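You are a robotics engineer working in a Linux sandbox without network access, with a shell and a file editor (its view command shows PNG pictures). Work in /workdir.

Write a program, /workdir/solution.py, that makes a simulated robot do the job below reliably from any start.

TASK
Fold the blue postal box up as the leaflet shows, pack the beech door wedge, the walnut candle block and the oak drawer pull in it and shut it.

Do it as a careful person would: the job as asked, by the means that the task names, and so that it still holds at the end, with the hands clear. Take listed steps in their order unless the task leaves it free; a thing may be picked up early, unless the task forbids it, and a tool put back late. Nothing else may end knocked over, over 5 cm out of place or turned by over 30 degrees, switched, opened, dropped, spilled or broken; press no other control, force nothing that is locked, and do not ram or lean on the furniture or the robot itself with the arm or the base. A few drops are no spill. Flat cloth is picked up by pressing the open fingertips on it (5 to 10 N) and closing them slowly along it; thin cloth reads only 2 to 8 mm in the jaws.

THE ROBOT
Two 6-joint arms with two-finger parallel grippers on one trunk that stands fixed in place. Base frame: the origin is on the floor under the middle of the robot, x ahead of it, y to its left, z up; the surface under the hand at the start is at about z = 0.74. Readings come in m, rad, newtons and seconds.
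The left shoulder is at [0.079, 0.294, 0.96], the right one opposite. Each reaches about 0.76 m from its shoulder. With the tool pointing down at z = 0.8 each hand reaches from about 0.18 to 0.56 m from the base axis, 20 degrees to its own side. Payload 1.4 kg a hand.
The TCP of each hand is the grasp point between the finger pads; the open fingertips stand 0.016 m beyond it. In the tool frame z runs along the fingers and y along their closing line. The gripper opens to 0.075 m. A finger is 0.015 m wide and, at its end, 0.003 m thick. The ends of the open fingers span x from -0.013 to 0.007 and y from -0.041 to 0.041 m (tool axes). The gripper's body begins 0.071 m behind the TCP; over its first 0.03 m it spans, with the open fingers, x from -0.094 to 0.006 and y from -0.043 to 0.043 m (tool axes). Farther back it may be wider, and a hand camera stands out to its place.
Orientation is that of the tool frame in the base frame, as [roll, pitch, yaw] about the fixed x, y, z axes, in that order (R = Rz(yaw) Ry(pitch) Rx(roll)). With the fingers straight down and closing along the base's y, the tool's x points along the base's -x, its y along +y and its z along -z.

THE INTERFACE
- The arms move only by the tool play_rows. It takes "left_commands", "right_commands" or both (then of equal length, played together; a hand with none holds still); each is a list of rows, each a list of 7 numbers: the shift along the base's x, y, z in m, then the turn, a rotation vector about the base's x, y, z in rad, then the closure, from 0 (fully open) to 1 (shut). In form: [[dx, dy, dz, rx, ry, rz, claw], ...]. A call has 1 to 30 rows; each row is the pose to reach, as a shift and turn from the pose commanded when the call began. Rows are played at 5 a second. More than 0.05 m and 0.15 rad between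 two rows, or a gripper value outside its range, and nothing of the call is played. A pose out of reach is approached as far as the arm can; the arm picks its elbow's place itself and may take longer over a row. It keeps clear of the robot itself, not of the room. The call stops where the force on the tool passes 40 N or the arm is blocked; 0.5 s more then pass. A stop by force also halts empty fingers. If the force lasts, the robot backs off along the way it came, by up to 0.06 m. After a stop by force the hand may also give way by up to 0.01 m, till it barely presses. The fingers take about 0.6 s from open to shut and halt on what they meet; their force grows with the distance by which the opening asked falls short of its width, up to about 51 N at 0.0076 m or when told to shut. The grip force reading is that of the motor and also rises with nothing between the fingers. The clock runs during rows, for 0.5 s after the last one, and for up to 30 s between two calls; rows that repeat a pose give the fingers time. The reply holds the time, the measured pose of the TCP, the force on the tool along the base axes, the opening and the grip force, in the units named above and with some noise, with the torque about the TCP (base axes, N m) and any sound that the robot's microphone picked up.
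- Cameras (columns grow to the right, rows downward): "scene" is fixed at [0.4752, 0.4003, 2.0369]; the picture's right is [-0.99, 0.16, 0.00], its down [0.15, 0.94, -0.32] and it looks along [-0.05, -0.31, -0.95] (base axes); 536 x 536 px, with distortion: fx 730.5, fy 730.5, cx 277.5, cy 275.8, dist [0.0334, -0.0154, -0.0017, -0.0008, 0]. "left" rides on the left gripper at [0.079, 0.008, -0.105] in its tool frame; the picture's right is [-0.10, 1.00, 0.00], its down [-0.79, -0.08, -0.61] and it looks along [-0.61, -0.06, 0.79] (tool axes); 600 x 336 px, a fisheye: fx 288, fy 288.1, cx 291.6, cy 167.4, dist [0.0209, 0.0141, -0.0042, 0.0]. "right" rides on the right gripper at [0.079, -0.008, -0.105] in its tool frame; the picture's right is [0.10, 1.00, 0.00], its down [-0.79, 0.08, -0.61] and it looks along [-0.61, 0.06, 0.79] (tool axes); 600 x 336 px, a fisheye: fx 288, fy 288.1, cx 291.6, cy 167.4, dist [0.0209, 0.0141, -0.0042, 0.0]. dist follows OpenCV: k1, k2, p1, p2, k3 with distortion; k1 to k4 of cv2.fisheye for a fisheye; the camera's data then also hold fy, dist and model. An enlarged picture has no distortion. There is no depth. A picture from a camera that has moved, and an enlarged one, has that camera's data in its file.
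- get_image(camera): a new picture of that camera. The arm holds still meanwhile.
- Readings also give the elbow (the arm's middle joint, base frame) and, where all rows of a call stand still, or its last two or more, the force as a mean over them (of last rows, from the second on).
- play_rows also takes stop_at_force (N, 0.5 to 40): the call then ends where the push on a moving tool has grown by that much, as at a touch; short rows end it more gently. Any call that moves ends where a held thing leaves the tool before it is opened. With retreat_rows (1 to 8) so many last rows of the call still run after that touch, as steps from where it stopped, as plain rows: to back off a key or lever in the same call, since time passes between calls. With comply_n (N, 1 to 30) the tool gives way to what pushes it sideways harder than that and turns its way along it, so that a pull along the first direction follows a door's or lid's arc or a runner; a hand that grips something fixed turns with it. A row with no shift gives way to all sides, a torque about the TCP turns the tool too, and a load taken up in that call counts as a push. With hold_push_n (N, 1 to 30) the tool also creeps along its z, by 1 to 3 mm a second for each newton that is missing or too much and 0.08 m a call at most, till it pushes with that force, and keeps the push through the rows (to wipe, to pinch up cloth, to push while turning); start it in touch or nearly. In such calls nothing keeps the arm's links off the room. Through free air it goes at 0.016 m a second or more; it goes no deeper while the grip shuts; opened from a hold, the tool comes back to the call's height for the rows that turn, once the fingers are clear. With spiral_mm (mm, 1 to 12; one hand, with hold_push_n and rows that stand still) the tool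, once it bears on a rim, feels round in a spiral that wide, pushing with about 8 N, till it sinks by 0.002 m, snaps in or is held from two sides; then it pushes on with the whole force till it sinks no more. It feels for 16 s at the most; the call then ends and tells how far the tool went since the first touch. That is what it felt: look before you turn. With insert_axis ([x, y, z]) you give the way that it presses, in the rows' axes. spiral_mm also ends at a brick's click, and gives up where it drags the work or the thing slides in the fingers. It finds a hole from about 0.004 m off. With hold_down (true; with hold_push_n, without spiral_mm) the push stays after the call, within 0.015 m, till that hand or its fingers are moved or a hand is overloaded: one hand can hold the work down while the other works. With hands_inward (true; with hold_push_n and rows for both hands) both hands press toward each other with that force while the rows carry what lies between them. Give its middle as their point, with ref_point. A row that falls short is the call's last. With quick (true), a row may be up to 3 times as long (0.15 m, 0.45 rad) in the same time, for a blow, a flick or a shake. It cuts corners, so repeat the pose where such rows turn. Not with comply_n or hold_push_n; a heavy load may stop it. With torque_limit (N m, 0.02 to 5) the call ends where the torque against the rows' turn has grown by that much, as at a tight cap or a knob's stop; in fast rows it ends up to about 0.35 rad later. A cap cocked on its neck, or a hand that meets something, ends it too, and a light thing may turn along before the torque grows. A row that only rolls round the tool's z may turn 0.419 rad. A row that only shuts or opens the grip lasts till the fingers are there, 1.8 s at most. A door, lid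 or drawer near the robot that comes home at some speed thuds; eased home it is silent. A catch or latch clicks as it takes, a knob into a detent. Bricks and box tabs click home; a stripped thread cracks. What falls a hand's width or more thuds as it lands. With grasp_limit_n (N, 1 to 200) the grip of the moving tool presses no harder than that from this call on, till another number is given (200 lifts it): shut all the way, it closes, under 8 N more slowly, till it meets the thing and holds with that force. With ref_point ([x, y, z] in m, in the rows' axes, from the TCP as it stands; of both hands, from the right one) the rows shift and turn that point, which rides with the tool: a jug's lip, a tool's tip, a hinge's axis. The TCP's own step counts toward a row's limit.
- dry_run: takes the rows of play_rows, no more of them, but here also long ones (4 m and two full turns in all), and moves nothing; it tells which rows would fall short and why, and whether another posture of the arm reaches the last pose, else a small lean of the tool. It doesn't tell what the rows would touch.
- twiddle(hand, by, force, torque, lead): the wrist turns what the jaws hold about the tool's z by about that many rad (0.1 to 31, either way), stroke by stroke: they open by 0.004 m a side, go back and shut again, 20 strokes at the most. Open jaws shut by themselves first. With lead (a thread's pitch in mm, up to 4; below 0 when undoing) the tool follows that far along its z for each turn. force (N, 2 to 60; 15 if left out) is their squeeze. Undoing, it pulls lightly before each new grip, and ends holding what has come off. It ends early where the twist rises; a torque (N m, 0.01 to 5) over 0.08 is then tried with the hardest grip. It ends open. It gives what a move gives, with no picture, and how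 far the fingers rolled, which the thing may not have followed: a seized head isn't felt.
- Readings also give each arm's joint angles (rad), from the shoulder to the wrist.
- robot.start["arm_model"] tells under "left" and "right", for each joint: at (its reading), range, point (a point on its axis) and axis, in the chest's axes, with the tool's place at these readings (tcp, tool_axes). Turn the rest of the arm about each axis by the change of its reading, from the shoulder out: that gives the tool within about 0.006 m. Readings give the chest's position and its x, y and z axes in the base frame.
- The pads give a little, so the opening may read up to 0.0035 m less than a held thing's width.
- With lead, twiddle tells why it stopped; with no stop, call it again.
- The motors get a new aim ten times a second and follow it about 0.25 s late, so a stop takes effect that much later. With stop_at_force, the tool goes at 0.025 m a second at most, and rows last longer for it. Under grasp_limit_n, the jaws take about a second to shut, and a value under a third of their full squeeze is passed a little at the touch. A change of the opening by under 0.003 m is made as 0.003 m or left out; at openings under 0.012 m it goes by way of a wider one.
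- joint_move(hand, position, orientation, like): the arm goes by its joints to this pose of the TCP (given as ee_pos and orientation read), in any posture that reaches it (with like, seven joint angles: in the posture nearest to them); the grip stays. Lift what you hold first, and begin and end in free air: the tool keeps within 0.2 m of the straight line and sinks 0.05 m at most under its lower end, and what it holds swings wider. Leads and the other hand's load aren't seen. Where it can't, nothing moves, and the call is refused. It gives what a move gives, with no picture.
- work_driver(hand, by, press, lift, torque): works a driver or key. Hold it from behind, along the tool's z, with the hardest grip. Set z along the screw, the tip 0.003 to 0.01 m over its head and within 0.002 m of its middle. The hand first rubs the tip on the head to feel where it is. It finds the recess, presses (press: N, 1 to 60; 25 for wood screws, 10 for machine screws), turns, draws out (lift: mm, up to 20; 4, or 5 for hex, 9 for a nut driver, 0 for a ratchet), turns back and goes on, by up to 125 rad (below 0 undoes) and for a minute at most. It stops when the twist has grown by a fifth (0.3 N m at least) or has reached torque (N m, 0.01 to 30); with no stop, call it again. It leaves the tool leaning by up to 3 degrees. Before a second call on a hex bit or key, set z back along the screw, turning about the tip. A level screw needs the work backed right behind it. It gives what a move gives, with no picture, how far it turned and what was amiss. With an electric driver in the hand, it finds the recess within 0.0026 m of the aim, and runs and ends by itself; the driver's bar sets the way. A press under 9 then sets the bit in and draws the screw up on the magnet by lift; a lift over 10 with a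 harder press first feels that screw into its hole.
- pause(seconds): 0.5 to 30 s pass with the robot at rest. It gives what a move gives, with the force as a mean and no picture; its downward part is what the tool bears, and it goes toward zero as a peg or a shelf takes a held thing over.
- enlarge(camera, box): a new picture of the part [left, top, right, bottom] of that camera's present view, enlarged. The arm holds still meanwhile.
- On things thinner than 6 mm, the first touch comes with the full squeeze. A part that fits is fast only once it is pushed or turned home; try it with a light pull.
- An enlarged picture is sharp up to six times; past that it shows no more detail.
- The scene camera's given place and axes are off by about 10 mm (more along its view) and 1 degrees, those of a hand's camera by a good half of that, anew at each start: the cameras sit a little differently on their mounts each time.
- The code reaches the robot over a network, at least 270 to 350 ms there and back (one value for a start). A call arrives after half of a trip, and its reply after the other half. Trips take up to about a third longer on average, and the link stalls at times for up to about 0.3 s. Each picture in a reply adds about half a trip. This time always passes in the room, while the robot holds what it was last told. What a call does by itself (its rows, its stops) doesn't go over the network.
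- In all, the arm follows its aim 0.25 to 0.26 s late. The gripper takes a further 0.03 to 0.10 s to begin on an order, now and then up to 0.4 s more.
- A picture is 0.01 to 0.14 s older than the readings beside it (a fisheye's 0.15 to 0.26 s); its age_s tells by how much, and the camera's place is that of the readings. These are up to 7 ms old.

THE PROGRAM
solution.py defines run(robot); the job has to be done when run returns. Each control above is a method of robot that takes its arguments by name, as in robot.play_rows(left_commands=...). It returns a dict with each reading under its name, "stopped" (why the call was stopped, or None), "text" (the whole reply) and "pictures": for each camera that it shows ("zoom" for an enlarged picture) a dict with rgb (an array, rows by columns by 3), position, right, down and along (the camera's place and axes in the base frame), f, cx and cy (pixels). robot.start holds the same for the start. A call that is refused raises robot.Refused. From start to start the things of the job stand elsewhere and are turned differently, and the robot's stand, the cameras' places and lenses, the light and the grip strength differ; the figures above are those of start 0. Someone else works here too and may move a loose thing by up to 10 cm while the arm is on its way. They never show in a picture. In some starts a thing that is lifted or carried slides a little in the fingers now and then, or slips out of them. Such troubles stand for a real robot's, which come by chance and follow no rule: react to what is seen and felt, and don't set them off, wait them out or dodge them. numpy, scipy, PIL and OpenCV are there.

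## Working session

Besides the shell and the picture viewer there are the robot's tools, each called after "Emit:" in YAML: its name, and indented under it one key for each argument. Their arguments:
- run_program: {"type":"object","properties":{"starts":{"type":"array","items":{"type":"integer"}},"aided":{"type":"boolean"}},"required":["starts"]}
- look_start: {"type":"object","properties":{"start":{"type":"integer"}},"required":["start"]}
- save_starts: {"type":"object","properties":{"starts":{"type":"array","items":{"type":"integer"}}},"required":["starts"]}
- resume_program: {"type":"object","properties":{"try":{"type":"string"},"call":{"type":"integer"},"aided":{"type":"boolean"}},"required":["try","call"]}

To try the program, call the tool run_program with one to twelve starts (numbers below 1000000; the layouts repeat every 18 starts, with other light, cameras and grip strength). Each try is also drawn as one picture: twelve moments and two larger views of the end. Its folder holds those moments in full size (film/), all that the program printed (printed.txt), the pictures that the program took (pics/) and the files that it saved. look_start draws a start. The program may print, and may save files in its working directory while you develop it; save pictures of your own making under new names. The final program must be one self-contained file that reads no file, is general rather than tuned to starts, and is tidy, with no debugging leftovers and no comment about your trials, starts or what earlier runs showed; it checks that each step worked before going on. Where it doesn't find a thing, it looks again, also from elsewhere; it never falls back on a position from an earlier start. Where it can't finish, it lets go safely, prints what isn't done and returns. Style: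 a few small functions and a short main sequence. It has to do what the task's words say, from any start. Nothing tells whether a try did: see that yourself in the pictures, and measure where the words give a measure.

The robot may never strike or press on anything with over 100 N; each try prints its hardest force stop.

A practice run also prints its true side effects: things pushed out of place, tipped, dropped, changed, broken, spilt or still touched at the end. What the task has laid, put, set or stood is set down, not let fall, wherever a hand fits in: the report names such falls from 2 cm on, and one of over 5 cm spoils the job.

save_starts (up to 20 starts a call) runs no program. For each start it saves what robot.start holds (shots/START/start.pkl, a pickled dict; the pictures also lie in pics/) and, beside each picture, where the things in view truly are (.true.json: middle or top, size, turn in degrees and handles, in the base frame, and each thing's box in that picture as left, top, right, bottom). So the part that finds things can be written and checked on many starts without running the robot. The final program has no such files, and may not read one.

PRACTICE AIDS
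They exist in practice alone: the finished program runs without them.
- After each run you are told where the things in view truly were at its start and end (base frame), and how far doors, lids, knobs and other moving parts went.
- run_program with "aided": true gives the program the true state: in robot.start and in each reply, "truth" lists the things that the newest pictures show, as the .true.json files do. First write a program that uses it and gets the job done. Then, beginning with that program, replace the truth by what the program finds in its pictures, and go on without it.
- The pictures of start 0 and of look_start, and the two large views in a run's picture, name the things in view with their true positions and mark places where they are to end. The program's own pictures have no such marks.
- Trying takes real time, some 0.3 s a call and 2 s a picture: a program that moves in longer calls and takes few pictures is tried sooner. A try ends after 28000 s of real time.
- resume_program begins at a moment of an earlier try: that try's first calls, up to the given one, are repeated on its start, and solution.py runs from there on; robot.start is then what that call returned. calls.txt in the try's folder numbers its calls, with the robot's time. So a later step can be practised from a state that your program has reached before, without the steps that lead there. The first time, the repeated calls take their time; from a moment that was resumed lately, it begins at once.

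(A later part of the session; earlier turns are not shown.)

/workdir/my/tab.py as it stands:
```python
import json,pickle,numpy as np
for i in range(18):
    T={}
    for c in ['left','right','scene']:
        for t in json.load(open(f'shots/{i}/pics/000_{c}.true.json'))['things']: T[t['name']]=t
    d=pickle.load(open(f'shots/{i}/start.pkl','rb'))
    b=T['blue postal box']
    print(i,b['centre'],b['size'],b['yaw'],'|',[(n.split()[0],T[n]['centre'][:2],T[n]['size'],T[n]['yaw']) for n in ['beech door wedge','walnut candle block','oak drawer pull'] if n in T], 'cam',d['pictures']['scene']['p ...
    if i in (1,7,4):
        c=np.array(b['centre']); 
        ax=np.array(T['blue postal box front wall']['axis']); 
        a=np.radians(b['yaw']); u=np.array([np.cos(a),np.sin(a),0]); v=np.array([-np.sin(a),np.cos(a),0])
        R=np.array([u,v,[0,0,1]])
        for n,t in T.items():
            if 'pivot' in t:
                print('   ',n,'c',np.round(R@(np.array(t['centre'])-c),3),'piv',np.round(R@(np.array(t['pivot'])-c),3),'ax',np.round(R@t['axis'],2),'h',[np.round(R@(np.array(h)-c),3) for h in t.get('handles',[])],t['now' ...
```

```bash
cd /workdir; ls -R runs; cat runs/002_start4/printed.txt runs/002_start4/calls.txt; python3 -c "
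import cv2,glob,numpy as np
f=sorted(glob.glob('runs/002_start4/pics/*zoom*.png'));print(f)
ims=[cv2.imread(x) for x in f]
cv2.imwrite('my/a.png',np.vstack([np.hstack(ims[:3]),np.hstack(ims[3:6])]))
"
sed -i 's/    ax=np.array.*//; s/    ax=.*//' my/tab.py; sed -i 's/if i in (1,7,4)/if i in (7,4,12)/' my/tab.py; python3 my/tab.py
```

```text
runs:
002_start4

runs/002_start4:
calls.txt
film
film.png
pics
printed.txt
solution.py

runs/002_start4/film:
00_0s.png
01_0s.png
02_0s.png
03_0s.png
04_0s.png
05_0s.png
06_4s.png
07_4s.png
08_4s.png
09_4s.png
10_4s.png
11_4s.png

runs/002_start4/pics:
000_left.json
000_left.png
000_right.json
000_right.png
000_scene.json
000_scene.png
001_zoom.json
001_zoom.png
002_zoom.json
002_zoom.png
003_zoom.json
003_zoom.png
004_zoom.json
004_zoom.png
005_zoom.json
005_zoom.png
006_zoom.json
006_zoom.png
['Refused', 'start']
3.60 times; it has an f, cx and cy of its own (536, 536, 3)
3.58 times; it has an f, cx and cy of its own (536, 536, 3)
1.80 times; it has an f, cx and cy of its own (536, 536, 3)
{'position': array([0.2639, 0.2622, 1.7632]), 'right': array([-0.0639, -0.998 ,  0.    ]), 'down': array([-0.9891,  0.0634, -0.1326]), 'along': array([ 0.1323, -0.0085, -0.9912]), 'f': 2205.3, 'cx': -124.2, 'cy': 366.5, 'age_s': 0.09}
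1 0.3 s enlarge
2 0.9 s enlarge
3 1.4 s enlarge
4 1.9 s enlarge
5 2.5 s enlarge
6 3.2 s enlarge
['runs/002_start4/pics/001_zoom.png', 'runs/002_start4/pics/002_zoom.png', 'runs/002_start4/pics/003_zoom.png', 'runs/002_start4/pics/004_zoom.png', 'runs/002_start4/pics/005_zoom.png', 'runs/002_start4/pics/006_zoom.png']
0 [0.325, -0.053, 0.741] [0.173, 0.163, 0.003] 152.0 | [('beech', [0.636, 0.159], [0.1, 0.032, 0.028], 133.0), ('walnut', [0.519, 0.24], [0.054, 0.054, 0.028], -7.0), ('oak', [0.597, -0.02], [0.1, 0.022, 0.028], 164.0)] cam [0.4752 0.4003 2.0369] 730.5 [0.3481, 0.1877, 0.9492] [0.2595, -0.0741, 0.9799]
1 [0.38, -0.143, 0.741] [0.173, 0.163, 0.003] 101.0 | [('beech', [0.633, 0.01], [0.1, 0.032, 0.028], -156.0), ('walnut', [0.5, 0.126], [0.054, 0.054, 0.028], -155.0), ('oak', [0.536, 0.276], [0.1, 0.022, 0.028], -110.0)] cam [0.5932 0.8081 1.3618] 719.9 [0.326, 0.5193, 0.9522] [0.3141, -0.1076, 0.9501]
2 [0.459, -0.03, 0.741] [0.173, 0.163, 0.003] 140.0 | [('beech', [0.726, -0.023], [0.1, 0.032, 0.028], -10.0), ('walnut', [0.742, 0.121], [0.054, 0.054, 0.028], -53.0), ('oak', [0.644, 0.191], [0.1, 0.022, 0.028], -111.0)] cam [0.543  0.4321 2.0102] 730.5 [0.3043, 0.1434, 0.9997] [0.3588, -0.162, 0.9499]
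3 [0.441, -0.014, 0.741] [0.173, 0.163, 0.003] 124.0 | [('beech', [0.748, 0.218], [0.1, 0.032, 0.028], 150.0), ('walnut', [0.643, 0.159], [0.054, 0.054, 0.028], 165.0), ('oak', [0.536, 0.213], [0.1, 0.022, 0.028], -47.0)] cam [0.2913 0.8155 1.1933] 540.1 [0.2845, 0.1755, 0.9947] [0.3205, -0.0834, 0.9503]
4 [0.365, 0.217, 0.741] [0.173, 0.163, 0.003] -168.0 | [('beech', [0.561, 0.518], [0.1, 0.032, 0.028], -9.0), ('walnut', [0.432, 0.48], [0.054, 0.054, 0.028], -143.0), ('oak', [0.32, 0.482], [0.1, 0.022, 0.028], -32.0)] cam [0.2639 0.2622 1.7632] 575.3 [0.1601, 0.548, 0.9756] [0.2682, 0.032, 0.9514]
    blue postal box right back ear c [0.112 0.108 0.   ] piv [0.112 0.079 0.   ] ax [1. 0. 0.] h [array([0.107, 0.13 , 0.   ])] 0.0 [90.0, 0.0]
    blue postal box right lid wing c [0.101 0.214 0.   ] piv [0.08 0.21 0.  ] ax [ 0. -1.  0.] h [array([0.115, 0.226, 0.   ])] 0.0 [90.0, 0.0]
    blue postal box lid c [-0.001  0.21   0.   ] piv [-0.     0.133  0.   ] ax [1. 0. 0.] h [] 0.0 [90.0, 0.0]
    blue postal box back wall c [-0.001  0.107  0.   ] piv [0.    0.082 0.   ] ax [1. 0. 0.] h [] -0.0 [90.0, 0.0]
    blue postal box right side c [0.113 0.001 0.   ] piv [0.087 0.001 0.   ] ax [ 0. -1.  0.] h [] -0.0 [90.0, 0.0]
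    blue postal box lid flap c [-0.001  0.307  0.   ] piv [-0.002  0.286  0.   ] ax [1. 0. 0.] h [array([-0.001,  0.321,  0.   ])] 0.0 [90.0, 0.0]
    blue postal box inner wall c [ 0.001 -0.164  0.   ] piv [ 0.001 -0.139  0.   ] ax [-1. -0.  0.] h [array([ 0.001, -0.181,  0.   ])] -0.0 [90.0, 0.0]
    blue postal box left lid wing c [-0.103  0.212  0.   ] piv [-0.083  0.209  0.   ] ax [-0.  1.  0.] h [array([-0.118,  0.224,  0.   ])] 0.0 [90.0, 0.0]
    blue postal box left back ear c [-0.112  0.107  0.   ] piv [-0.113  0.078  0.   ] ax [1. 0. 0.] h [array([-0.103,  0.128,  0.   ])] 0.0 [90.0, 0.0]
    blue postal box right front ear c [ 0.112 -0.107  0.   ] piv [ 0.113 -0.077  0.   ] ax [-1. -0.  0.] h [array([ 0.108, -0.129,  0.   ])] -0.0 [90.0, 0.0]
    blue postal box wall top c [ 0.001 -0.136  0.   ] piv [ 0.001 -0.132  0.   ] ax [-1. -0.  0.] h [] -0.0 [90.0, 0.0]
5 [0.333, 0.193, 0.741] [0.173, 0.163, 0.003] 178.0 | [('beech', [0.522, 0.565], [0.1, 0.032, 0.028], 56.0), ('walnut', [0.455, 0.424], [0.054, 0.054, 0.028], -74.0), ('oak', [0.282, 0.48], [0.1, 0.022, 0.028], -125.0)] cam [0.0697 0.4352 2.0802] 699.4 [0.2662, 0.3778, 0.9482] [0.2678, 0.0366, 0.9514]
6 [0.357, -0.019, 0.741] [0.173, 0.163, 0.003] 153.0 | [('beech', [0.608, 0.043], [0.1, 0.032, 0.028], 100.0), ('walnut', [0.675, -0.045], [0.054, 0.054, 0.028], 155.0), ('oak', [0.562, 0.226], [0.1, 0.022, 0.028], 47.0)] cam [0.6117 0.6796 1.3823] 634.1 [0.3077, 0.1342, 0.9838] [0.3016, -0.1417, 1.021]
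7 [0.405, -0.182, 0.741] [0.173, 0.163, 0.003] 156.0 | [('beech', [0.664, -0.032], [0.1, 0.032, 0.028], -19.0), ('walnut', [0.533, 0.073], [0.054, 0.054, 0.028], -71.0), ('oak', [0.362, 0.104], [0.1, 0.022, 0.028], -23.0)] cam [ 0.0816 -1.1783  1.549 ] 730.5 [0.2611, 0.0729, 1.0166] [0.3256, -0.2229, 0.9496]
    blue postal box back wall c [0.    0.107 0.   ] piv [0.001 0.082 0.   ] ax [ 1. -0.  0.] h [] -0.0 [90.0, 0.0]
    blue postal box right back ear c [0.112 0.107 0.   ] piv [0.113 0.078 0.   ] ax [ 1. -0.  0.] h [array([0.108, 0.128, 0.   ])] 0.0 [90.0, 0.0]
    blue postal box right side c [ 0.112 -0.001  0.   ] piv [0.086 0.    0.   ] ax [-0. -1.  0.] h [] -0.0 [90.0, 0.0]
    blue postal box lid c [0.001 0.209 0.   ] piv [0.001 0.133 0.   ] ax [ 1. -0.  0.] h [] -0.0 [90.0, 0.0]
    blue postal box right lid wing c [0.103 0.212 0.   ] piv [0.083 0.21  0.   ] ax [-0. -1.  0.] h [array([0.118, 0.224, 0.   ])] 0.0 [90.0, 0.0]
    blue postal box left back ear c [-0.112  0.108  0.   ] piv [-0.112  0.079  0.   ] ax [ 1. -0.  0.] h [array([-0.102,  0.13 ,  0.   ])] 0.0 [90.0, 0.0]
    blue postal box left side c [-0.112  0.001  0.   ] piv [-0.087  0.001  0.   ] ax [0. 1. 0.] h [] -0.0 [90.0, 0.0]
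    blue postal box front wall c [-0.001 -0.107  0.   ] piv [-0.    -0.081  0.   ] ax [-1.  0.  0.] h [] -0.0 [90.0, 0.0]
    blue postal box right front ear c [ 0.112 -0.108  0.   ] piv [ 0.112 -0.078  0.   ] ax [-1.  0.  0.] h [array([ 0.107, -0.131,  0.   ])] -0.0 [90.0, 0.0]
    blue postal box left lid wing c [-0.101  0.214  0.   ] piv [-0.081  0.21   0.   ] ax [0. 1. 0.] h [array([-0.116,  0.225,  0.   ])] 0.0 [90.0, 0.0]
    blue postal box wall top c [-0.001 -0.136  0.   ] piv [-0.001 -0.132  0.   ] ax [-1.  0.  0.] h [] -0.0 [90.0, 0.0]
8 [0.375, -0.195, 0.741] [0.173, 0.163, 0.003] 119.0 | [('beech', [0.622, -0.089], [0.1, 0.032, 0.028], -160.0), ('walnut', [0.384, 0.106], [0.054, 0.054, 0.028], -102.0), ('oak', [0.486, 0.163], [0.1, 0.022, 0.028], 137.0)] cam [0.6964 1.2346 1.7326] 730.5 [0.319, 0.0887, 0.9503] [0.3299, -0.2184, 0.9868]
9 [0.363, -0.183, 0.741] [0.173, 0.163, 0.003] -146.0 | [('beech', [0.443, 0.173], [0.1, 0.032, 0.028], 166.0), ('walnut', [0.563, -0.005], [0.054, 0.054, 0.028], -55.0), ('oak', [0.343, 0.07], [0.1, 0.022, 0.028], -169.0)] cam [-0.0067  0.108   2.0532] 730.5 [0.3185, 0.0932, 0.9502] [0.3332, -0.2103, 0.9495]
10 [0.39, -0.125, 0.741] [0.173, 0.163, 0.003] 150.0 | [('beech', [0.502, 0.155], [0.1, 0.032, 0.028], 41.0), ('walnut', [0.701, 0.004], [0.054, 0.054, 0.028], 159.0), ('oak', [0.554, 0.083], [0.1, 0.022, 0.028], -35.0)] cam [0.2652 0.172  1.8284] 472.7 [0.2687, 0.4515, 0.983] [0.3541, -0.1724, 0.9494]
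11 [0.445, -0.078, 0.741] [0.173, 0.163, 0.003] 125.0 | [('beech', [0.728, 0.017], [0.1, 0.032, 0.028], 66.0), ('walnut', [0.68, 0.112], [0.054, 0.054, 0.028], 52.0), ('oak', [0.784, 0.237], [0.1, 0.022, 0.028], 160.0)] cam [0.2009 0.5206 2.0853] 730.5 [0.316, 0.5311, 0.9523] [0.3195, -0.0947, 0.9497]
12 [0.518, -0.247, 0.741] [0.173, 0.163, 0.003] 163.0 | [('beech', [0.759, -0.153], [0.1, 0.032, 0.028], 9.0), ('walnut', [0.694, -0.04], [0.054, 0.054, 0.028], -117.0), ('oak', [0.542, 0.056], [0.1, 0.022, 0.028], -92.0)] cam [0.6065 0.1189 1.7694] 565.4 [0.2671, 0.0451, 0.9524] [0.3259, -0.222, 0.9831]
    blue postal box right side c [ 0.112 -0.     0.   ] piv [ 0.086 -0.001  0.   ] ax [-0.01 -1.    0.  ] h [] 0.0 [90.0, 0.0]
    blue postal box right back ear c [0.113 0.107 0.   ] piv [0.113 0.078 0.   ] ax [ 1.   -0.01  0.  ] h [array([0.108, 0.128, 0.   ])] 0.0 [90.0, 0.0]
    blue postal box right front ear c [ 0.111 -0.108  0.   ] piv [ 0.112 -0.079  0.   ] ax [-1.    0.01  0.  ] h [array([ 0.107, -0.13 ,  0.   ])] -0.0 [90.0, 0.0]
    blue postal box right lid wing c [0.102 0.212 0.   ] piv [0.083 0.21  0.   ] ax [-0.01 -1.    0.  ] h [array([0.119, 0.224, 0.   ])] 0.0 [90.0, 0.0]
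    blue postal box back wall c [0.    0.108 0.   ] piv [0.    0.082 0.   ] ax [ 1.   -0.01  0.  ] h [] -0.0 [90.0, 0.0]
    blue postal box front wall c [-0.001 -0.107  0.   ] piv [-0.001 -0.082  0.   ] ax [-1.    0.01  0.  ] h [] -0.0 [90.0, 0.0]
    blue postal box wall top c [-0.001 -0.136  0.   ] piv [-0.001 -0.132  0.   ] ax [-1.    0.01  0.  ] h [] -0.0 [90.0, 0.0]
    blue postal box lid c [0.001 0.209 0.   ] piv [0.    0.133 0.   ] ax [ 1.   -0.01  0.  ] h [] 0.0 [90.0, 0.0]
    blue postal box inner wall c [-0.001 -0.164  0.   ] piv [-0.001 -0.139  0.   ] ax [-1.    0.01  0.  ] h [array([-0.001, -0.181,  0.   ])] -0.0 [90.0, 0.0]
    blue postal box left side c [-0.112  0.001  0.   ] piv [-0.087  0.001  0.   ] ax [0.01 1.   0.  ] h [] 0.0 [90.0, 0.0]
    blue postal box left back ear c [-0.111  0.108  0.   ] piv [-0.112  0.08   0.   ] ax [ 1.   -0.01  0.  ] h [array([-0.101,  0.13 ,  0.   ])] 0.0 [90.0, 0.0]
13 [0.347, -0.127, 0.741] [0.173, 0.163, 0.003] 121.0 | [('beech', [0.519, 0.201], [0.1, 0.032, 0.028], 113.0), ('walnut', [0.481, 0.086], [0.054, 0.054, 0.028], -85.0), ('oak', [0.661, 0.005], [0.1, 0.022, 0.028], -148.0)] cam [0.3035 0.1943 1.8686] 541.9 [0.3227, 0.5247, 0.9522] [0.3067, -0.1308, 0.9803]
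14 [0.352, -0.131, 0.741] [0.173, 0.163, 0.003] 130.0 | [('beech', [0.511, 0.159], [0.1, 0.032, 0.028], -44.0), ('walnut', [0.419, 0.092], [0.054, 0.054, 0.028], -6.0), ('oak', [0.583, -0.023], [0.1, 0.022, 0.028], 82.0)] cam [0.3578 0.0914 1.8637] 526.3 [0.271, 0.4485, 1.0075] [0.354, -0.1705, 0.9501]
15 [0.393, -0.14, 0.741] [0.173, 0.163, 0.003] 162.0 | [('beech', [0.681, -0.042], [0.1, 0.032, 0.028], -94.0), ('walnut', [0.602, 0.124], [0.054, 0.054, 0.028], -161.0), ('oak', [0.5, 0.129], [0.1, 0.022, 0.028], 30.0)] cam [0.4132 0.2097 1.8248] 533.7 [0.2742, 0.4486, 1.0093] [0.3005, -0.1411, 1.0033]
16 [0.416, -0.118, 0.741] [0.173, 0.163, 0.003] 143.0 | [('beech', [0.653, -0.133], [0.1, 0.032, 0.028], -117.0), ('walnut', [0.668, 0.026], [0.054, 0.054, 0.028], 0.0), ('oak', [0.567, 0.131], [0.1, 0.022, 0.028], -4.0)] cam [0.3969 0.1176 1.8423] 508.6 [0.2756, 0.4398, 0.9904] [0.2935, -0.1547, 1.0197]
17 [0.345, -0.17, 0.741] [0.173, 0.163, 0.003] 138.0 | [('beech', [0.683, -0.159], [0.1, 0.032, 0.028], 18.0), ('walnut', [0.635, -0.013], [0.054, 0.054, 0.028], 158.0), ('oak', [0.592, 0.133], [0.1, 0.022, 0.028], -166.0)] cam [0.1172 0.076  1.7246] 479.0 [0.3206, 0.0842, 0.9506] [0.2818, -0.1775, 0.9953]
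```

View /workdir/my/a.png

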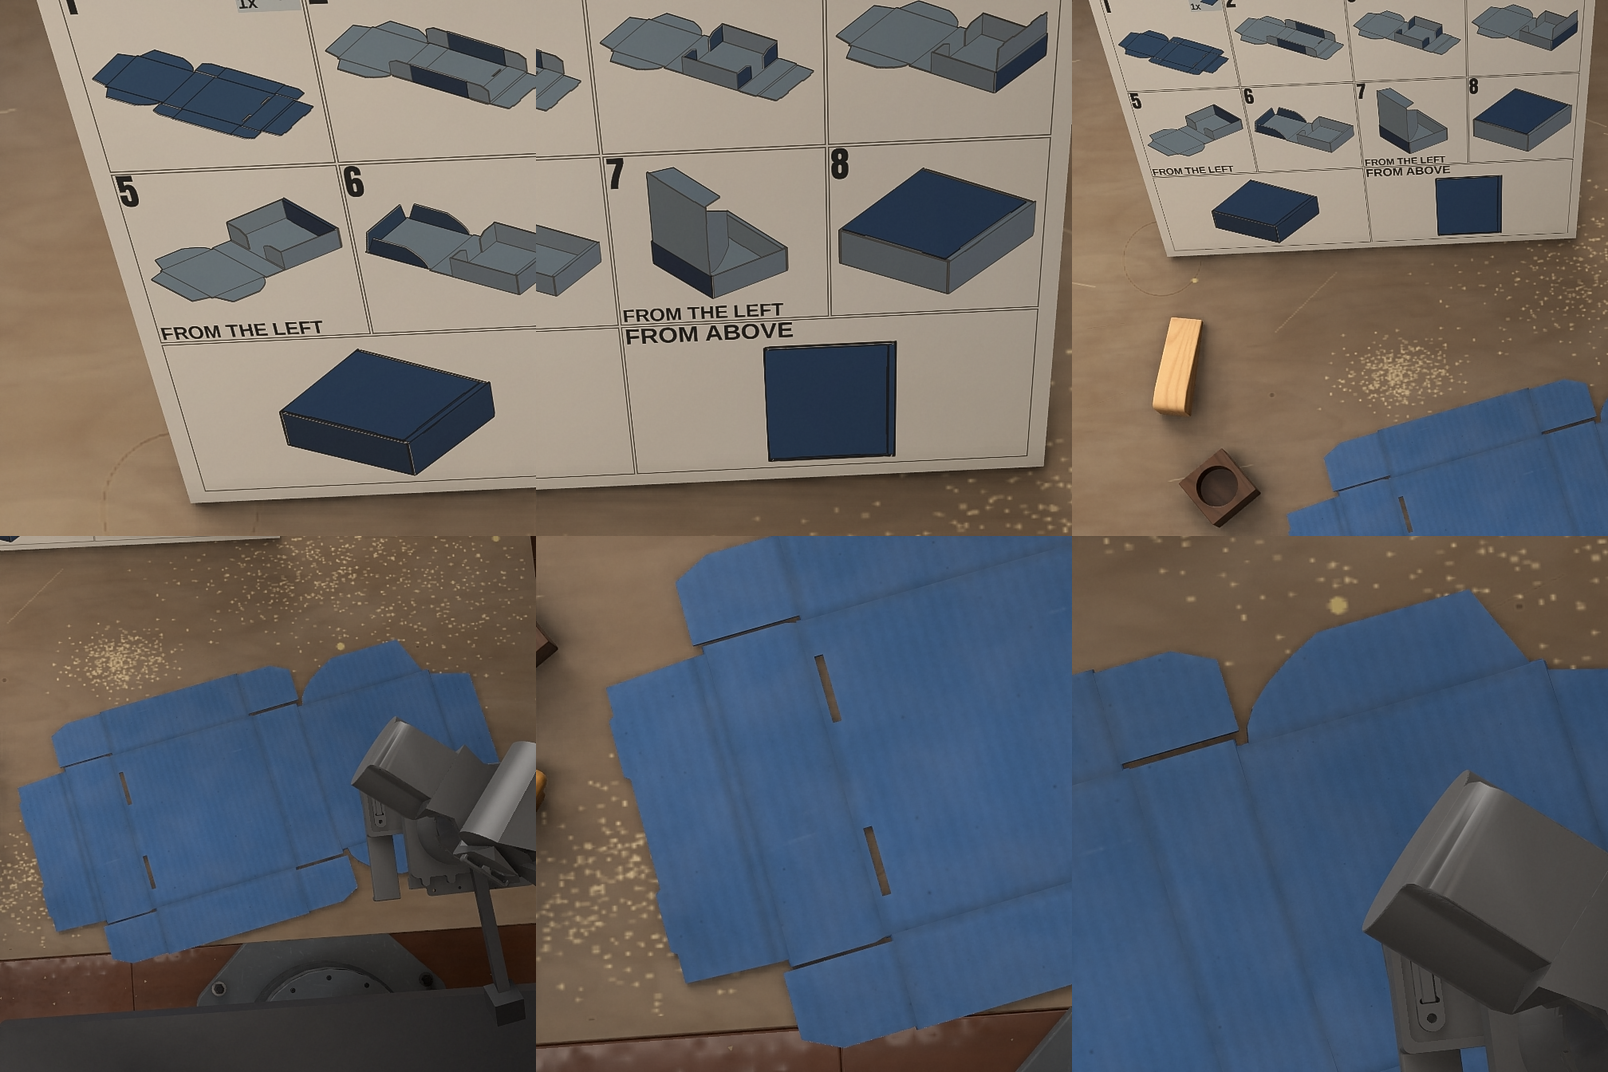

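```bash
cd /workdir
python3 -c "import mujoco; print(mujoco.__version__)"
cat > solution.py <<'E'
import numpy as np, cv2, time
from scipy.spatial.transform import Rotation as Rot
def run(robot):
    s=robot.start
    r=robot.enlarge(camera='scene',box=[310,90,540,320])
    t=time.time()
    r=robot.play_rows(right_commands=[[0,0,0,0,0,0,0]])
    print(time.time()-t, r['text'], r['pictures'].keys(), r.keys())
    r=robot.play_rows(right_commands=[[0.1*k/10,0.03*k/10,-0.1*k/10,0,0,0,0] for k in range(1,11)])
    print(r['text'], r['pictures'].keys())
    r=robot.enlarge(camera='scene',box=[280,170,430,320])
    r=robot.play_rows(right_commands=[[0,0,0,0,0,0,1]]*3)
    print(r['text'])
    r=robot.enlarge(camera='scene',box=[280,170,430,320])
    r=robot.get_image(camera='right')
    print(r['text'], r.keys())
    r=robot.play_rows(right_commands=[[0,0,0,0,0,1.57*k/12,1] for k in range(1,13)])
    print(r['text'])
    r=robot.enlarge(camera='scene',box=[280,170,430,320])
    r=robot.play_rows(right_commands=[[0,0,0,0,0,0,0]]*3)
    r=robot.enlarge(camera='scene',box=[280,170,430,320])
    r=robot.enlarge(camera='right',box=[150,80,450,336])
    print(r['text'],{k:v for k,v in r['pictures']['zoom'].items() if k!='rgb'},r['pictures']['zoom']['rgb'].shape)
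    r=robot.dry_run(right_commands=[[0.5,0,0,0,0,0,0]])
    print(r)
    r=robot.pause(seconds=1)
    print(r['text'])
    print(r.get('truth'))
E
```

```text
3.10.0
```

Emit:
run_program:
  starts: [3]

```text
start 3: the program crashed; ended at 0 s after 1 calls; force stops 0; side effects: none; picture: runs/003_start3/film.png
truly, at the start (base frame, m): blue postal box middle [0.441, -0.014, 0.741], turned 124.0 degrees; beech door wedge middle [0.748, 0.218, 0.754], turned 150.0 degrees; blue postal box inside top [0.44, -0.015, 0.743], turned 124.0 degrees; walnut candle block middle [0.643, 0.159, 0.754], turned 165.0 degrees; oak drawer pull middle [0.536, 0.213, 0.754], turned -47.0 degrees; blue postal box back wall middle [0.352, -0.074, 0.741], turned to -0.0 degrees (shut 90.0, open 0.0); blue postal box lid middle [0.268, -0.131, 0.741], turned to 0.0 degrees (shut 90.0, open 0.0); blue postal box right back ear middle [0.29, 0.019, 0.741], turned to 0.0 degrees (shut 90.0, open 0.0); blue postal box right lid wing middle [0.208, -0.048, 0.741], turned to 0.0 degrees (shut 90.0, open 0.0); blue postal box left back ear middle [0.415, -0.166, 0.741], turned to 0.0 degrees (shut 90.0, open 0.0); blue postal box left lid wing middle [0.322, -0.217, 0.741], turned to 0.0 degrees (shut 90.0, open 0.0); blue postal box lid flap middle [0.187, -0.185, 0.741], turned to 0.0 degrees (shut 90.0, open 0.0); blue postal box right side middle [0.378, 0.079, 0.741], turned to 0.0 degrees (shut 90.0, open 0.0); blue postal box left side middle [0.504, -0.107, 0.741], turned to 0.0 degrees (shut 90.0, open 0.0); blue postal box right front ear middle [0.468, 0.139, 0.741], turned to -0.0 degrees (shut 90.0, open 0.0); blue postal box front wall middle [0.53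, 0.046, 0.741], turned to -0.0 degrees (shut 90.0, open 0.0)
truly, at the end (base frame, m): blue postal box middle [0.441, -0.014, 0.741], turned 124.0 degrees; beech door wedge middle [0.748, 0.218, 0.754], turned 150.0 degrees; blue postal box inside top [0.44, -0.015, 0.743], turned 124.0 degrees; walnut candle block middle [0.643, 0.159, 0.754], turned 165.0 degrees; oak drawer pull middle [0.536, 0.213, 0.754], turned -47.0 degrees; blue postal box back wall middle [0.352, -0.074, 0.741], turned to -0.0 degrees (shut 90.0, open 0.0); blue postal box lid middle [0.268, -0.131, 0.741], turned to 0.0 degrees (shut 90.0, open 0.0); blue postal box right back ear middle [0.29, 0.019, 0.741], turned to 0.0 degrees (shut 90.0, open 0.0); blue postal box right lid wing middle [0.208, -0.048, 0.741], turned to 0.0 degrees (shut 90.0, open 0.0); blue postal box left back ear middle [0.415, -0.166, 0.741], turned to 0.0 degrees (shut 90.0, open 0.0); blue postal box left lid wing middle [0.322, -0.217, 0.741], turned to 0.0 degrees (shut 90.0, open 0.0); blue postal box lid flap middle [0.187, -0.185, 0.741], turned to 0.0 degrees (shut 90.0, open 0.0); blue postal box right side middle [0.378, 0.079, 0.741], turned to 0.0 degrees (shut 90.0, open 0.0); blue postal box left side middle [0.504, -0.107, 0.741], turned to 0.0 degrees (shut 90.0, open 0.0); blue postal box right front ear middle [0.468, 0.139, 0.741], turned to -0.0 degrees (shut 90.0, open 0.0); blue postal box front wall middle [0.53, 0.046, 0.741], turned to -0.0 degrees (shut 90.0, open 0.0)
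truly, parts that move: blue postal box back wall turns from 90 (shut) to 0 (open) degrees: -0 at the start, -0 to -0 on the way, -0 at the end; blue postal box lid turns from 90 (shut) to 0 (open) degrees: 0 at the start, 0 to 0 on the way, 0 at the end; blue postal box right back ear turns from 90 (shut) to 0 (open) degrees: 0 at the start, 0 to 0 on the way, 0 at the end; blue postal box right lid wing turns from 90 (shut) to 0 (open) degrees: 0 at the start, 0 to 0 on the way, 0 at the end; blue postal box left back ear turns from 90 (shut) to 0 (open) degrees: 0 at the start, 0 to 0 on the way, 0 at the end; blue postal box left lid wing turns from 90 (shut) to 0 (open) degrees: 0 at the start, 0 to 0 on the way, 0 at the end; blue postal box lid flap turns from 90 (shut) to 0 (open) degrees: 0 at the start, 0 to 0 on the way, 0 at the end; blue postal box right side turns from 90 (shut) to 0 (open) degrees: 0 at the start, 0 to 0 on the way, 0 at the end
Traceback (most recent call last):
  File "solution.py", line 5, in run
    r=robot.enlarge(camera='scene',box=[310,90,540,320])
Refused: 540 is not a number from 0 to 536
```

```bash
cd /workdir; sed -i 's/\[310,90,540,320\]/[300,90,530,320]/' solution.py
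```

```text
(no output)
```

Emit:
run_program:
  starts: [3]
  aided: true

```text
start 3: the program ran to its end; ended at 16 s after 14 calls; force stops 0; side effects: none; picture: runs/004_start3/film.png
truly, at the start (base frame, m): blue postal box middle [0.441, -0.014, 0.741], turned 124.0 degrees; beech door wedge middle [0.748, 0.218, 0.754], turned 150.0 degrees; blue postal box inside top [0.44, -0.015, 0.743], turned 124.0 degrees; walnut candle block middle [0.643, 0.159, 0.754], turned 165.0 degrees; oak drawer pull middle [0.536, 0.213, 0.754], turned -47.0 degrees; blue postal box back wall middle [0.352, -0.074, 0.741], turned to -0.0 degrees (shut 90.0, open 0.0); blue postal box lid middle [0.268, -0.131, 0.741], turned to 0.0 degrees (shut 90.0, open 0.0); blue postal box right back ear middle [0.29, 0.019, 0.741], turned to 0.0 degrees (shut 90.0, open 0.0); blue postal box right lid wing middle [0.208, -0.048, 0.741], turned to 0.0 degrees (shut 90.0, open 0.0); blue postal box left back ear middle [0.415, -0.166, 0.741], turned to 0.0 degrees (shut 90.0, open 0.0); blue postal box left lid wing middle [0.322, -0.217, 0.741], turned to 0.0 degrees (shut 90.0, open 0.0); blue postal box lid flap middle [0.187, -0.185, 0.741], turned to 0.0 degrees (shut 90.0, open 0.0); blue postal box right side middle [0.378, 0.079, 0.741], turned to 0.0 degrees (shut 90.0, open 0.0); blue postal box left side middle [0.504, -0.107, 0.741], turned to 0.0 degrees (shut 90.0, open 0.0); blue postal box right front ear middle [0.468, 0.139, 0.741], turned to -0.0 degrees (shut 90.0, open 0.0); blue postal box front wall middle [0.53, 0.046, 0.741], turned to -0.0 degrees (shut 90.0, open 0.0)
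truly, at the end (base frame, m): blue postal box middle [0.441, -0.014, 0.741], turned 124.0 degrees; beech door wedge middle [0.748, 0.218, 0.754], turned 150.0 degrees; blue postal box inside top [0.44, -0.015, 0.743], turned 124.0 degrees; walnut candle block middle [0.643, 0.159, 0.754], turned 165.0 degrees; oak drawer pull middle [0.536, 0.213, 0.754], turned -47.0 degrees; blue postal box back wall middle [0.352, -0.074, 0.741], turned to -0.0 degrees (shut 90.0, open 0.0); blue postal box left side middle [0.504, -0.107, 0.741], turned to 0.0 degrees (shut 90.0, open 0.0); blue postal box left back ear middle [0.415, -0.166, 0.741], turned to 0.0 degrees (shut 90.0, open 0.0); blue postal box right side middle [0.378, 0.079, 0.741], turned to 0.0 degrees (shut 90.0, open 0.0); blue postal box front wall middle [0.53, 0.046, 0.741], turned to -0.0 degrees (shut 90.0, open 0.0); blue postal box right back ear middle [0.29, 0.019, 0.741], turned to 0.0 degrees (shut 90.0, open 0.0); blue postal box lid middle [0.268, -0.131, 0.741], turned to 0.0 degrees (shut 90.0, open 0.0); blue postal box left front ear middle [0.593, -0.047, 0.741], turned to -0.0 degrees (shut 90.0, open 0.0); blue postal box wall top middle [0.554, 0.062, 0.741], turned to -0.0 degrees (shut 90.0, open 0.0); blue postal box left lid wing middle [0.322, -0.217, 0.741], turned to 0.0 degrees (shut 90.0, open 0.0); blue postal box right front ear middle [0.468, 0.139, 0.741], turned to -0.0 degrees (shut 90.0, open 0.0)
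truly, parts that move: blue postal box back wall turns from 90 (shut) to 0 (open) degrees: -0 at the start, -0 to -0 on the way, -0 at the end; blue postal box lid turns from 90 (shut) to 0 (open) degrees: 0 at the start, 0 to 0 on the way, 0 at the end; blue postal box right back ear turns from 90 (shut) to 0 (open) degrees: 0 at the start, 0 to 0 on the way, 0 at the end; blue postal box right lid wing turns from 90 (shut) to 0 (open) degrees: 0 at the start, 0 to 0 on the way, 0 at the end; blue postal box left back ear turns from 90 (shut) to 0 (open) degrees: 0 at the start, 0 to 0 on the way, 0 at the end; blue postal box left lid wing turns from 90 (shut) to 0 (open) degrees: 0 at the start, 0 to 0 on the way, 0 at the end; blue postal box lid flap turns from 90 (shut) to 0 (open) degrees: 0 at the start, 0 to 0 on the way, 0 at the end; blue postal box right side turns from 90 (shut) to 0 (open) degrees: 0 at the start, 0 to 0 on the way, 0 at the end
, 0.054, 0.028], 'yaw': 165.0, 'tilt': 0, 'foot_top_z': [0.74, 0.768]}, {'name': 'oak drawer pull', 'centre': [0.536, 0.213, 0.754], 'size': [0.1, 0.022, 0.028], 'yaw': -47.0, 'tilt': 0, 'foot_top_z': [0.74, 0.768]}, {'name': 'blue postal box back wall', 'centre': [0.352, -0.074, 0.741], 'moves': 'turns', 'axis': [-0.56, 0.83, 0.0], 'pivot': [0.374, -0.059, 0.741], 'now': -0.0, 'shut_open': [90.0, 0.0]}, {'name': 'blue postal box left side', 'centre': [0.504, -0.107, 0.741], 'moves': 'turns', 'axis': [-0.83, -0.56, 0.0], 'pivot': [0.49, -0.086, 0.741], 'now': 0.0, 'shut_open': [90.0, 0.0]}, {'name': 'blue postal box left back ear', 'centre': [0.415, -0.166, 0.741], 'handles': [[0.391, -0.17, 0.741]], 'moves': 'turns', 'axis': [-0.56, 0.83, 0.0], 'pivot': [0.439, -0.151, 0.741], 'now': 0.0, 'shut_open': [90.0, 0.0]},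 {'name': 'blue postal box right side', 'centre': [0.378, 0.079, 0.741], 'moves': 'turns', 'axis': [0.83, 0.56, 0.0], 'pivot': [0.393, 0.058, 0.741], 'now': 0.0, 'shut_open': [90.0, 0.0]}, {'name': 'blue postal box front wall', 'centre': [0.53, 0.046, 0.741], 'moves': 'turns', 'axis': [0.56, -0.83, 0.0], 'pivot': [0.509, 0.032, 0.741], 'now': -0.0, 'shut_open': [90.0, 0.0]}, {'name': 'blue postal box right back ear', 'centre': [0.29, 0.019, 0.741], 'handles': [[0.274, 0.003, 0.741]], 'moves': 'turns', 'axis': [-0.56, 0.83, 0.0], 'pivot': [0.313, 0.036, 0.741], 'now': 0.0, 'shut_open': [90.0, 0.0]}, {'name': 'blue postal box lid', 'centre': [0.268, -0.131, 0.741], 'moves': 'turns', 'axis': [-0.56, 0.83, 0.0], 'pivot': [0.331, -0.088, 0.741], 'now': 0.0, 'shut_open': [90.0, 0.0]}, {'name': 'blue postal box left front ear', 'centre': [0.593, -0.047, 0.741], 'handles': [[0.606, -0.025, 0.741]], 'moves': 'turns', 'axis': [0.56, -0.83, 0.0], 'pivot': [0.569, -0.064, 0.741], 'now': -0.0, 'shut_open': [90.0, 0.0]}, {'name': 'blue postal box wall top', 'centre': [0.554, 0.062, 0.741], 'moves': 'turns', 'axis': [0.56, -0.83, 0.0], 'pivot': [0.551, 0.06, 0.741], 'now': -0.0, 'shut_open': [90.0, 0.0]}, {'name': 'blue postal box left lid wing', 'centre': [0.322, -0.217, 0.741], 'handles': [[0.321, -0.236, 0.741]], 'moves': 'turns', 'axis': [-0.83, -0.56, 0.0], 'pivot': [0.313, -0.199, 0.741], 'now': 0.0, 'shut_open': [90.0, 0.0]}, {'name': 'blue postal box right front ear', 'centre': [0.468, 0.139, 0.741], 'handles': [[0.489, 0.148, 0.741]], 'moves': 'turns', 'axis': [0.56, -0.83, 0.0], 'pivot': [0.443, 0.123, 0.741], 'now': -0.0, 'shut_open': [90.0, 0.0]}]
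```

```bash
cd /workdir; head -c 5200 runs/004_start3/printed.txt | grep -v "^left_\|chest" | cut -c1-700; cat runs/004_start3/calls.txt; ls runs/004_start3/pics | grep png; python3 -c "
import cv2,glob,numpy as np
f=sorted(glob.glob('runs/004_start3/pics/*zoom*.png'));print(f)
ims=[cv2.resize(cv2.imread(x),(536,536)) for x in f]
cv2.imwrite('my/a.png',np.vstack([np.hstack(ims[:3]),np.hstack(ims[3:6])]))
"
```

```text
0.6643552780151367 t: 1.3
right_ee_pos: [0.3204, -0.0832, 0.9504]
right_orientation: [3.128, -0.003, -3.122]
right_force: [0.5, -0.2, 0.5]
right_mean force: [-0.44, -0.21, -0.14]
right_torque: [-0.01, 0.03, 0.02]
right_grip_width: 0.0749
right_grasp_force: 0.2
right_joint angles: [0.614, 0.393, 0.0, 1.471, 1.272, 1.557, 0.595]
right_elbow: [0.1589, -0.2301, 1.2041]
right joints allow a turn about the tool's z of: [1.396, -2.793]
t: 4.1
right_ee_pos: [0.4148, -0.0562, 0.8552]
right_orientation: [3.131, -0.007, -3.133]
right_force: [-9.1, -5.0, -1.2]
right_torque: [-0.01, 0.05, -0.11]
right_grip_width: 0.0749
right_grasp_force: 0.1
right_joint angles: [0.545, 0.853, 0.0, 1.112, 1.178, 1.559, 0.536]
right_elbow: [0.2471, -0.1871, 1.134]
right joints allow a turn about the tool's z of: [1.571, -2.618]
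t: 6.4
right_ee_pos: [0.4179, -0.0544, 0.857]
right_orientation: [3.126, 0.002, -3.133]
right_force: [-4.4, -1.7, 0.7]
right_mean force: [-6.59, -3.23, -0.06]
right_torque: [-0.06, 0.03, -0.06]
right_grip_width: 0.0
right_grasp_force: 43.0
right_joint angles: [0.545, 0.853, 0.0, 1.101, 1.178, 1.559, 0.536]
right_elbow: [0.2471, -0.186, 1.1331]
right joints allow a turn about the tool's z of: [1.571, -2.618]
taken dict_keys(['stopped', 'text', 'taken', 'truth', 'pictures'])
t: 10.5
right_ee_pos: [0.4163, -0.057, 0.8371]
right_orientation: [3.094, -0.026, -1.602]
right_force: [9.7, 6.8, -0.6]
right_torque: [0.03, 0.08, -0.07]
right_grip_width: 0.0
right_grasp_force: 42.7
right_joint angles: [0.672, 0.885, 0.0, 1.131, 1.178, 1.56, -0.867]
right_elbow: [0.2359, -0.16, 1.1272]
right joints allow a turn about the tool's z of: [3.142, -1.047]
1.61 times; it has an f, cx and cy of its own {'position': array([ 0.4295, -0.1328,  0.9439]), 'right': array([-0.9944, -0.0967,  0.0449]), 'down': array([-0.0506,  0.7994,  0.5987]), 'along': array([-0.0938,  0.5931, -0.7997]), 'f': 464.2, 'cx': 279.4, 'cy': 209.7, 'age_s': 0.206} (600, 600, 3)
{'stopped': None, 'text': 'right hand would fall short: row 1 (row 1: joint 4 at its end (1 is at the shoulder); short by 0.432 m and 0.0 rad; no clear posture reaches the last pose from here)', 'right hand would fall short': 'row 1 (row 1: joint 4 at its end (1 is at the shoulder); short by 0.432 m and 0.0 rad; no clear posture reaches the last pose from here)', 'truth': [{'name': 'blue postal box', 'centre': [0.441, -0.014, 0.741], 'size': [0.173, 0.163, 0.003], 'yaw': 124.0, 'tilt': 0, 'foot_top_z': [0.74, 0.743]}, {'name': 'beech door wedge', 'centre': [0.748, 0.218, 0.754], 'size': [0.1, 0.032, 0.028], 'yaw': 150.0, 'tilt': 0, 'foot_top_z': [0.74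, 0.768]}, {'name': 'blue postal box insi
1 0.2 s enlarge
2 1.3 s play_rows
3 4.1 s play_rows
4 4.4 s enlarge
5 6.4 s play_rows
6 6.7 s enlarge
7 7.1 s get_image
8 10.5 s play_rows
9 10.8 s enlarge
10 13.1 s play_rows
11 13.4 s enlarge
12 13.8 s enlarge
13 14.3 s dry_run
14 16.1 s pause
000_left.png
000_right.png
000_scene.png
001_zoom.png
004_zoom.png
007_zoom.png
008_right.png
010_zoom.png
013_zoom.png
014_zoom.png
['runs/004_start3/pics/001_zoom.png', 'runs/004_start3/pics/004_zoom.png', 'runs/004_start3/pics/007_zoom.png', 'runs/004_start3/pics/010_zoom.png', 'runs/004_start3/pics/013_zoom.png', 'runs/004_start3/pics/014_zoom.png']
```

View /workdir/my/a.png

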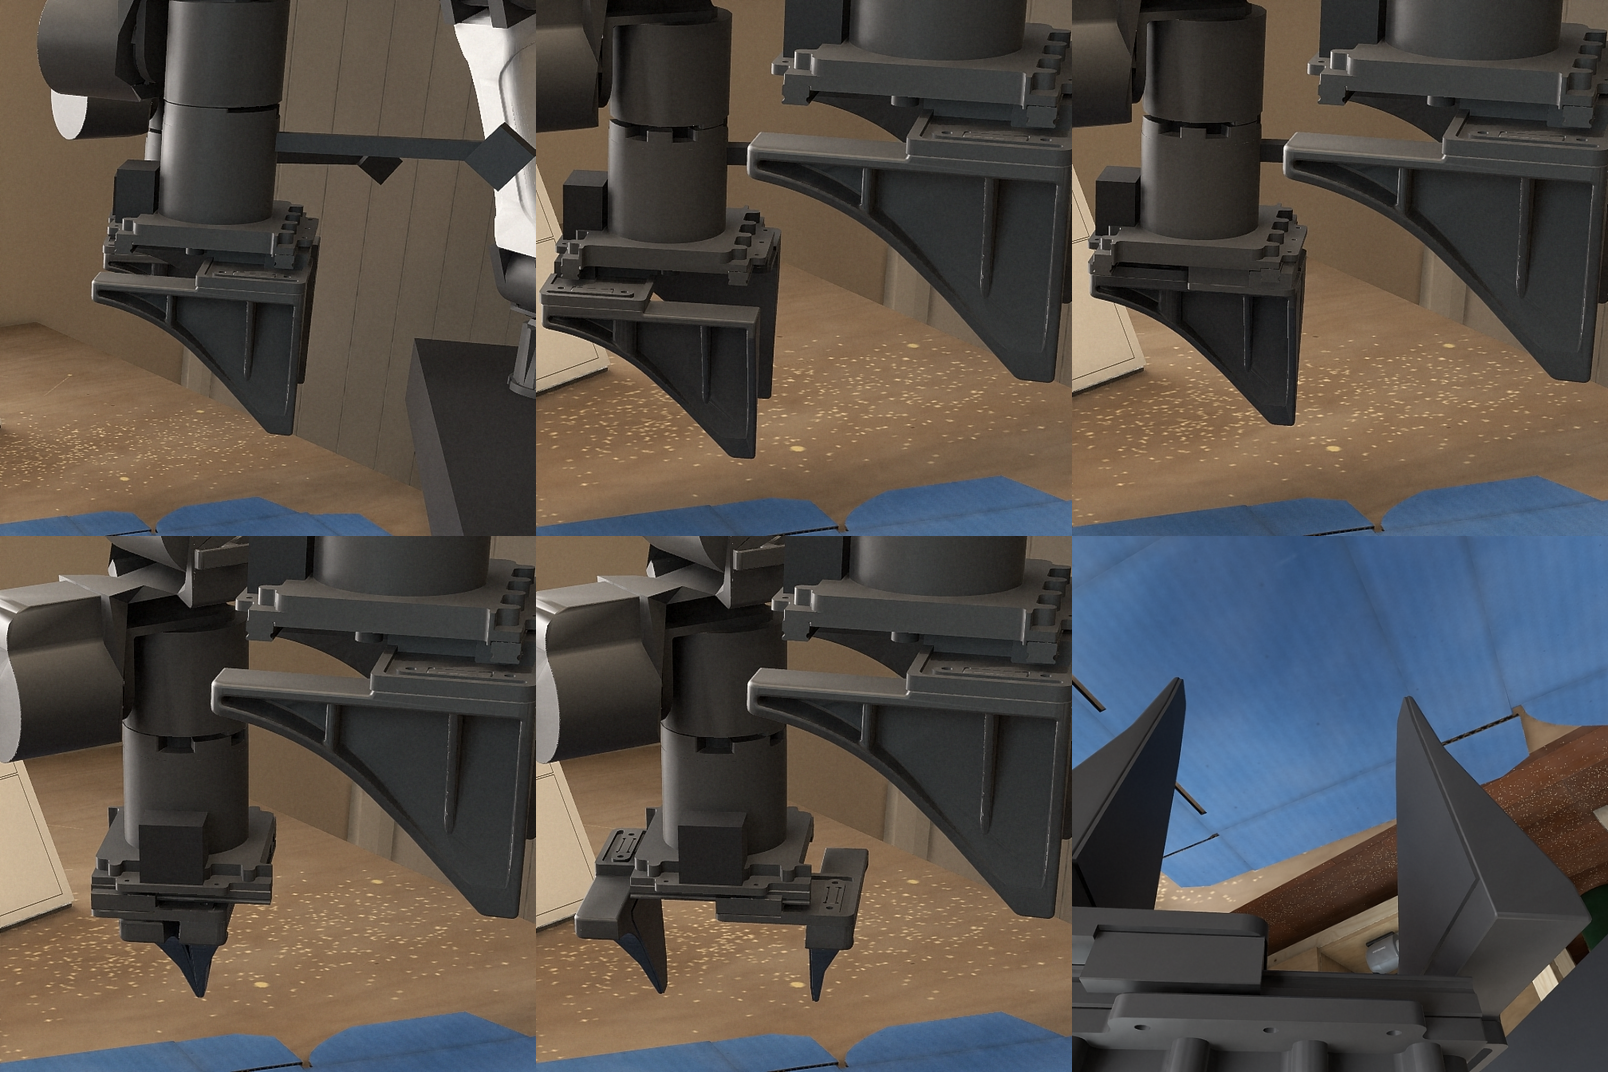

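```bash
cd /workdir; cat > my/kin.py <<'E'
import numpy as np
from scipy.spatial.transform import Rotation as Rot
J6=[0,1,3,4,5,6]
def rv(v): return Rot.from_rotvec(v).as_matrix()
def logR(R): return Rot.from_matrix(R).as_rotvec()
def mk(R,p):
    T=np.eye(4);T[:3,:3]=R;T[:3,3]=p;return T
def axrot(a,t):
    K=np.array([[0,-a[2],a[1]],[a[2],0,-a[0]],[-a[1],a[0],0]])
    return np.eye(3)+np.sin(t)*K+(1-np.cos(t))*K@K
class Kin:
    def __init__(s,start,side):
        m=start['arm_model'][side]
        C=np.array(start['chest axes']).T; c=np.array(start['chest position'])
        s.q0=np.array(m['at'])[J6]; s.lim=np.array(m['range'])[J6]
        s.pt=np.array(m['point'])[J6]@C.T+c
        ax=np.array(m['axis'])[J6]@C.T; s.ax=ax/np.linalg.norm(ax,axis=1)[:,None]
        s.T0=mk(Rot.from_matrix(C@np.array(m['tool_axes']).T).as_matrix(),C@m['tcp']+c)
    def chain(s,q):
        R=np.eye(3);p=np.zeros(3);A=[];P=[]
        for a,o,d in zip(s.ax,s.pt,q-s.q0):
            A.append(R@a);P.append(R@o+p)
            Rj=axrot(a,d); p=p+R@(o-Rj@o); R=R@Rj
        return mk(R,p)@s.T0,np.array(A),np.array(P)
    def fk(s,q): return s.chain(q)[0]
    def jac(s,q):
        T,A,P=s.chain(q)
        return T,np.vstack([np.cross(A,T[:3,3]-P).T,A.T])
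    def ik(s,T,q,n=40):
        q=np.array(q,float)
        for _ in range(n):
            F,J=s.jac(q)
            e=np.r_[T[:3,3]-F[:3,3],logR(T[:3,:3]@F[:3,:3].T)]
            if np.abs(e).max()<1e-6: break
            d=J.T@np.linalg.solve(J@J.T+1e-6*np.eye(6),e)
            q+=d*min(1,0.4/np.abs(d).max())
        return q,np.abs(e).max()
def pose_of(r,side): return mk(Rot.from_euler('xyz',r[side+'_orientation']).as_matrix(),r[side+'_ee_pos'])
def q_of(r,side): return np.array(r[side+'_joint angles'])[J6]
def down(yaw):
    """fingers down, tool x along azimuth yaw"""
    c,s=np.cos(yaw),np.sin(yaw)
    return np.array([[c,s,0],[s,-c,0],[0,0,-1.]])
E
cat > my/exp1.py <<'E'
import pickle
def run(robot):
    S=robot.start; LOG=[]
    K={s:Kin(S,s) for s in ('left','right')}
    cmd={s:pose_of(S,s) for s in K}
    def go(side,T,n=None):
        C=cmd[side]; dp=T[:3,3]-C[:3,3]; dr=logR(T[:3,:3]@C[:3,:3].T)
        n=n or int(min(30,max(2,np.ceil(np.linalg.norm(dp)/0.025),np.ceil(np.linalg.norm(dr)/0.1))))
        rows=[[*map(float,dp*k/n),*map(float,dr*k/n),1.0] for k in range(1,n+1)]
        r=robot.play_rows(**{side+'_commands':rows})
        cmd[side]=T.copy(); r.pop('truth',None)
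        LOG.append(('move',side,T,n,r))
        if r['stopped']: print(r['stopped'])
    box=[t for t in S['truth'] if t['name']=='blue postal box'][0]
    if abs(box['centre'][0]-0.518)<0.01:
        go('right',mk(down(2.2),[0.2,-0.55,1.0]));go('left',mk(down(np.pi),[0.25,0.35,1.0]))
        for y in range(80,350,70):
            for x in (175,255):
                r=robot.enlarge(camera='scene',box=[x,y,x+95,y+95]); LOG.append(('zoom',r['pictures']['zoom']))
    else:
        rng=np.random.default_rng(0)
        for side,sg in (('right',-1),('left',1)):
            other='left' if side=='right' else 'right'
            go(other,mk(down(np.pi),[0.25,-sg*0.45,1.0]))
            for i in range(14):
                for _ in range(100):
                    p=[rng.uniform(.27,.42),sg*rng.uniform(-.03,.12),rng.uniform(.79,.9)]
                    R=rv([rng.uniform(-.4,.4),rng.uniform(-.4,.4),0])@down(np.pi+sg*rng.uniform(-1.7,.3))
                    q,e=K[side].ik(mk(R,p),K[side].q0)
                    if e<1e-4 and (q>K[side].lim[:,0]+.1).all() and (q<K[side].lim[:,1]-.1).all() and q[2]>.5: break
                T=mk(R,p); go(side,T)
                r=robot.pause(seconds=0.5); r.pop('truth',None); LOG.append(('pause',side,T,0,r))
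                r=robot.get_image(camera=side); LOG.append(('img',side,r['pictures'][side]))
                for k in range(3):
                    T=T.copy(); T[:3,3]+=rng.normal(size=3)*[.001,.003,.008][k]; go(side,T,2)
    pickle.dump(LOG,open('log.pkl','wb'))
E
cat my/kin.py my/exp1.py > solution.py
```

```text
(no output)
```

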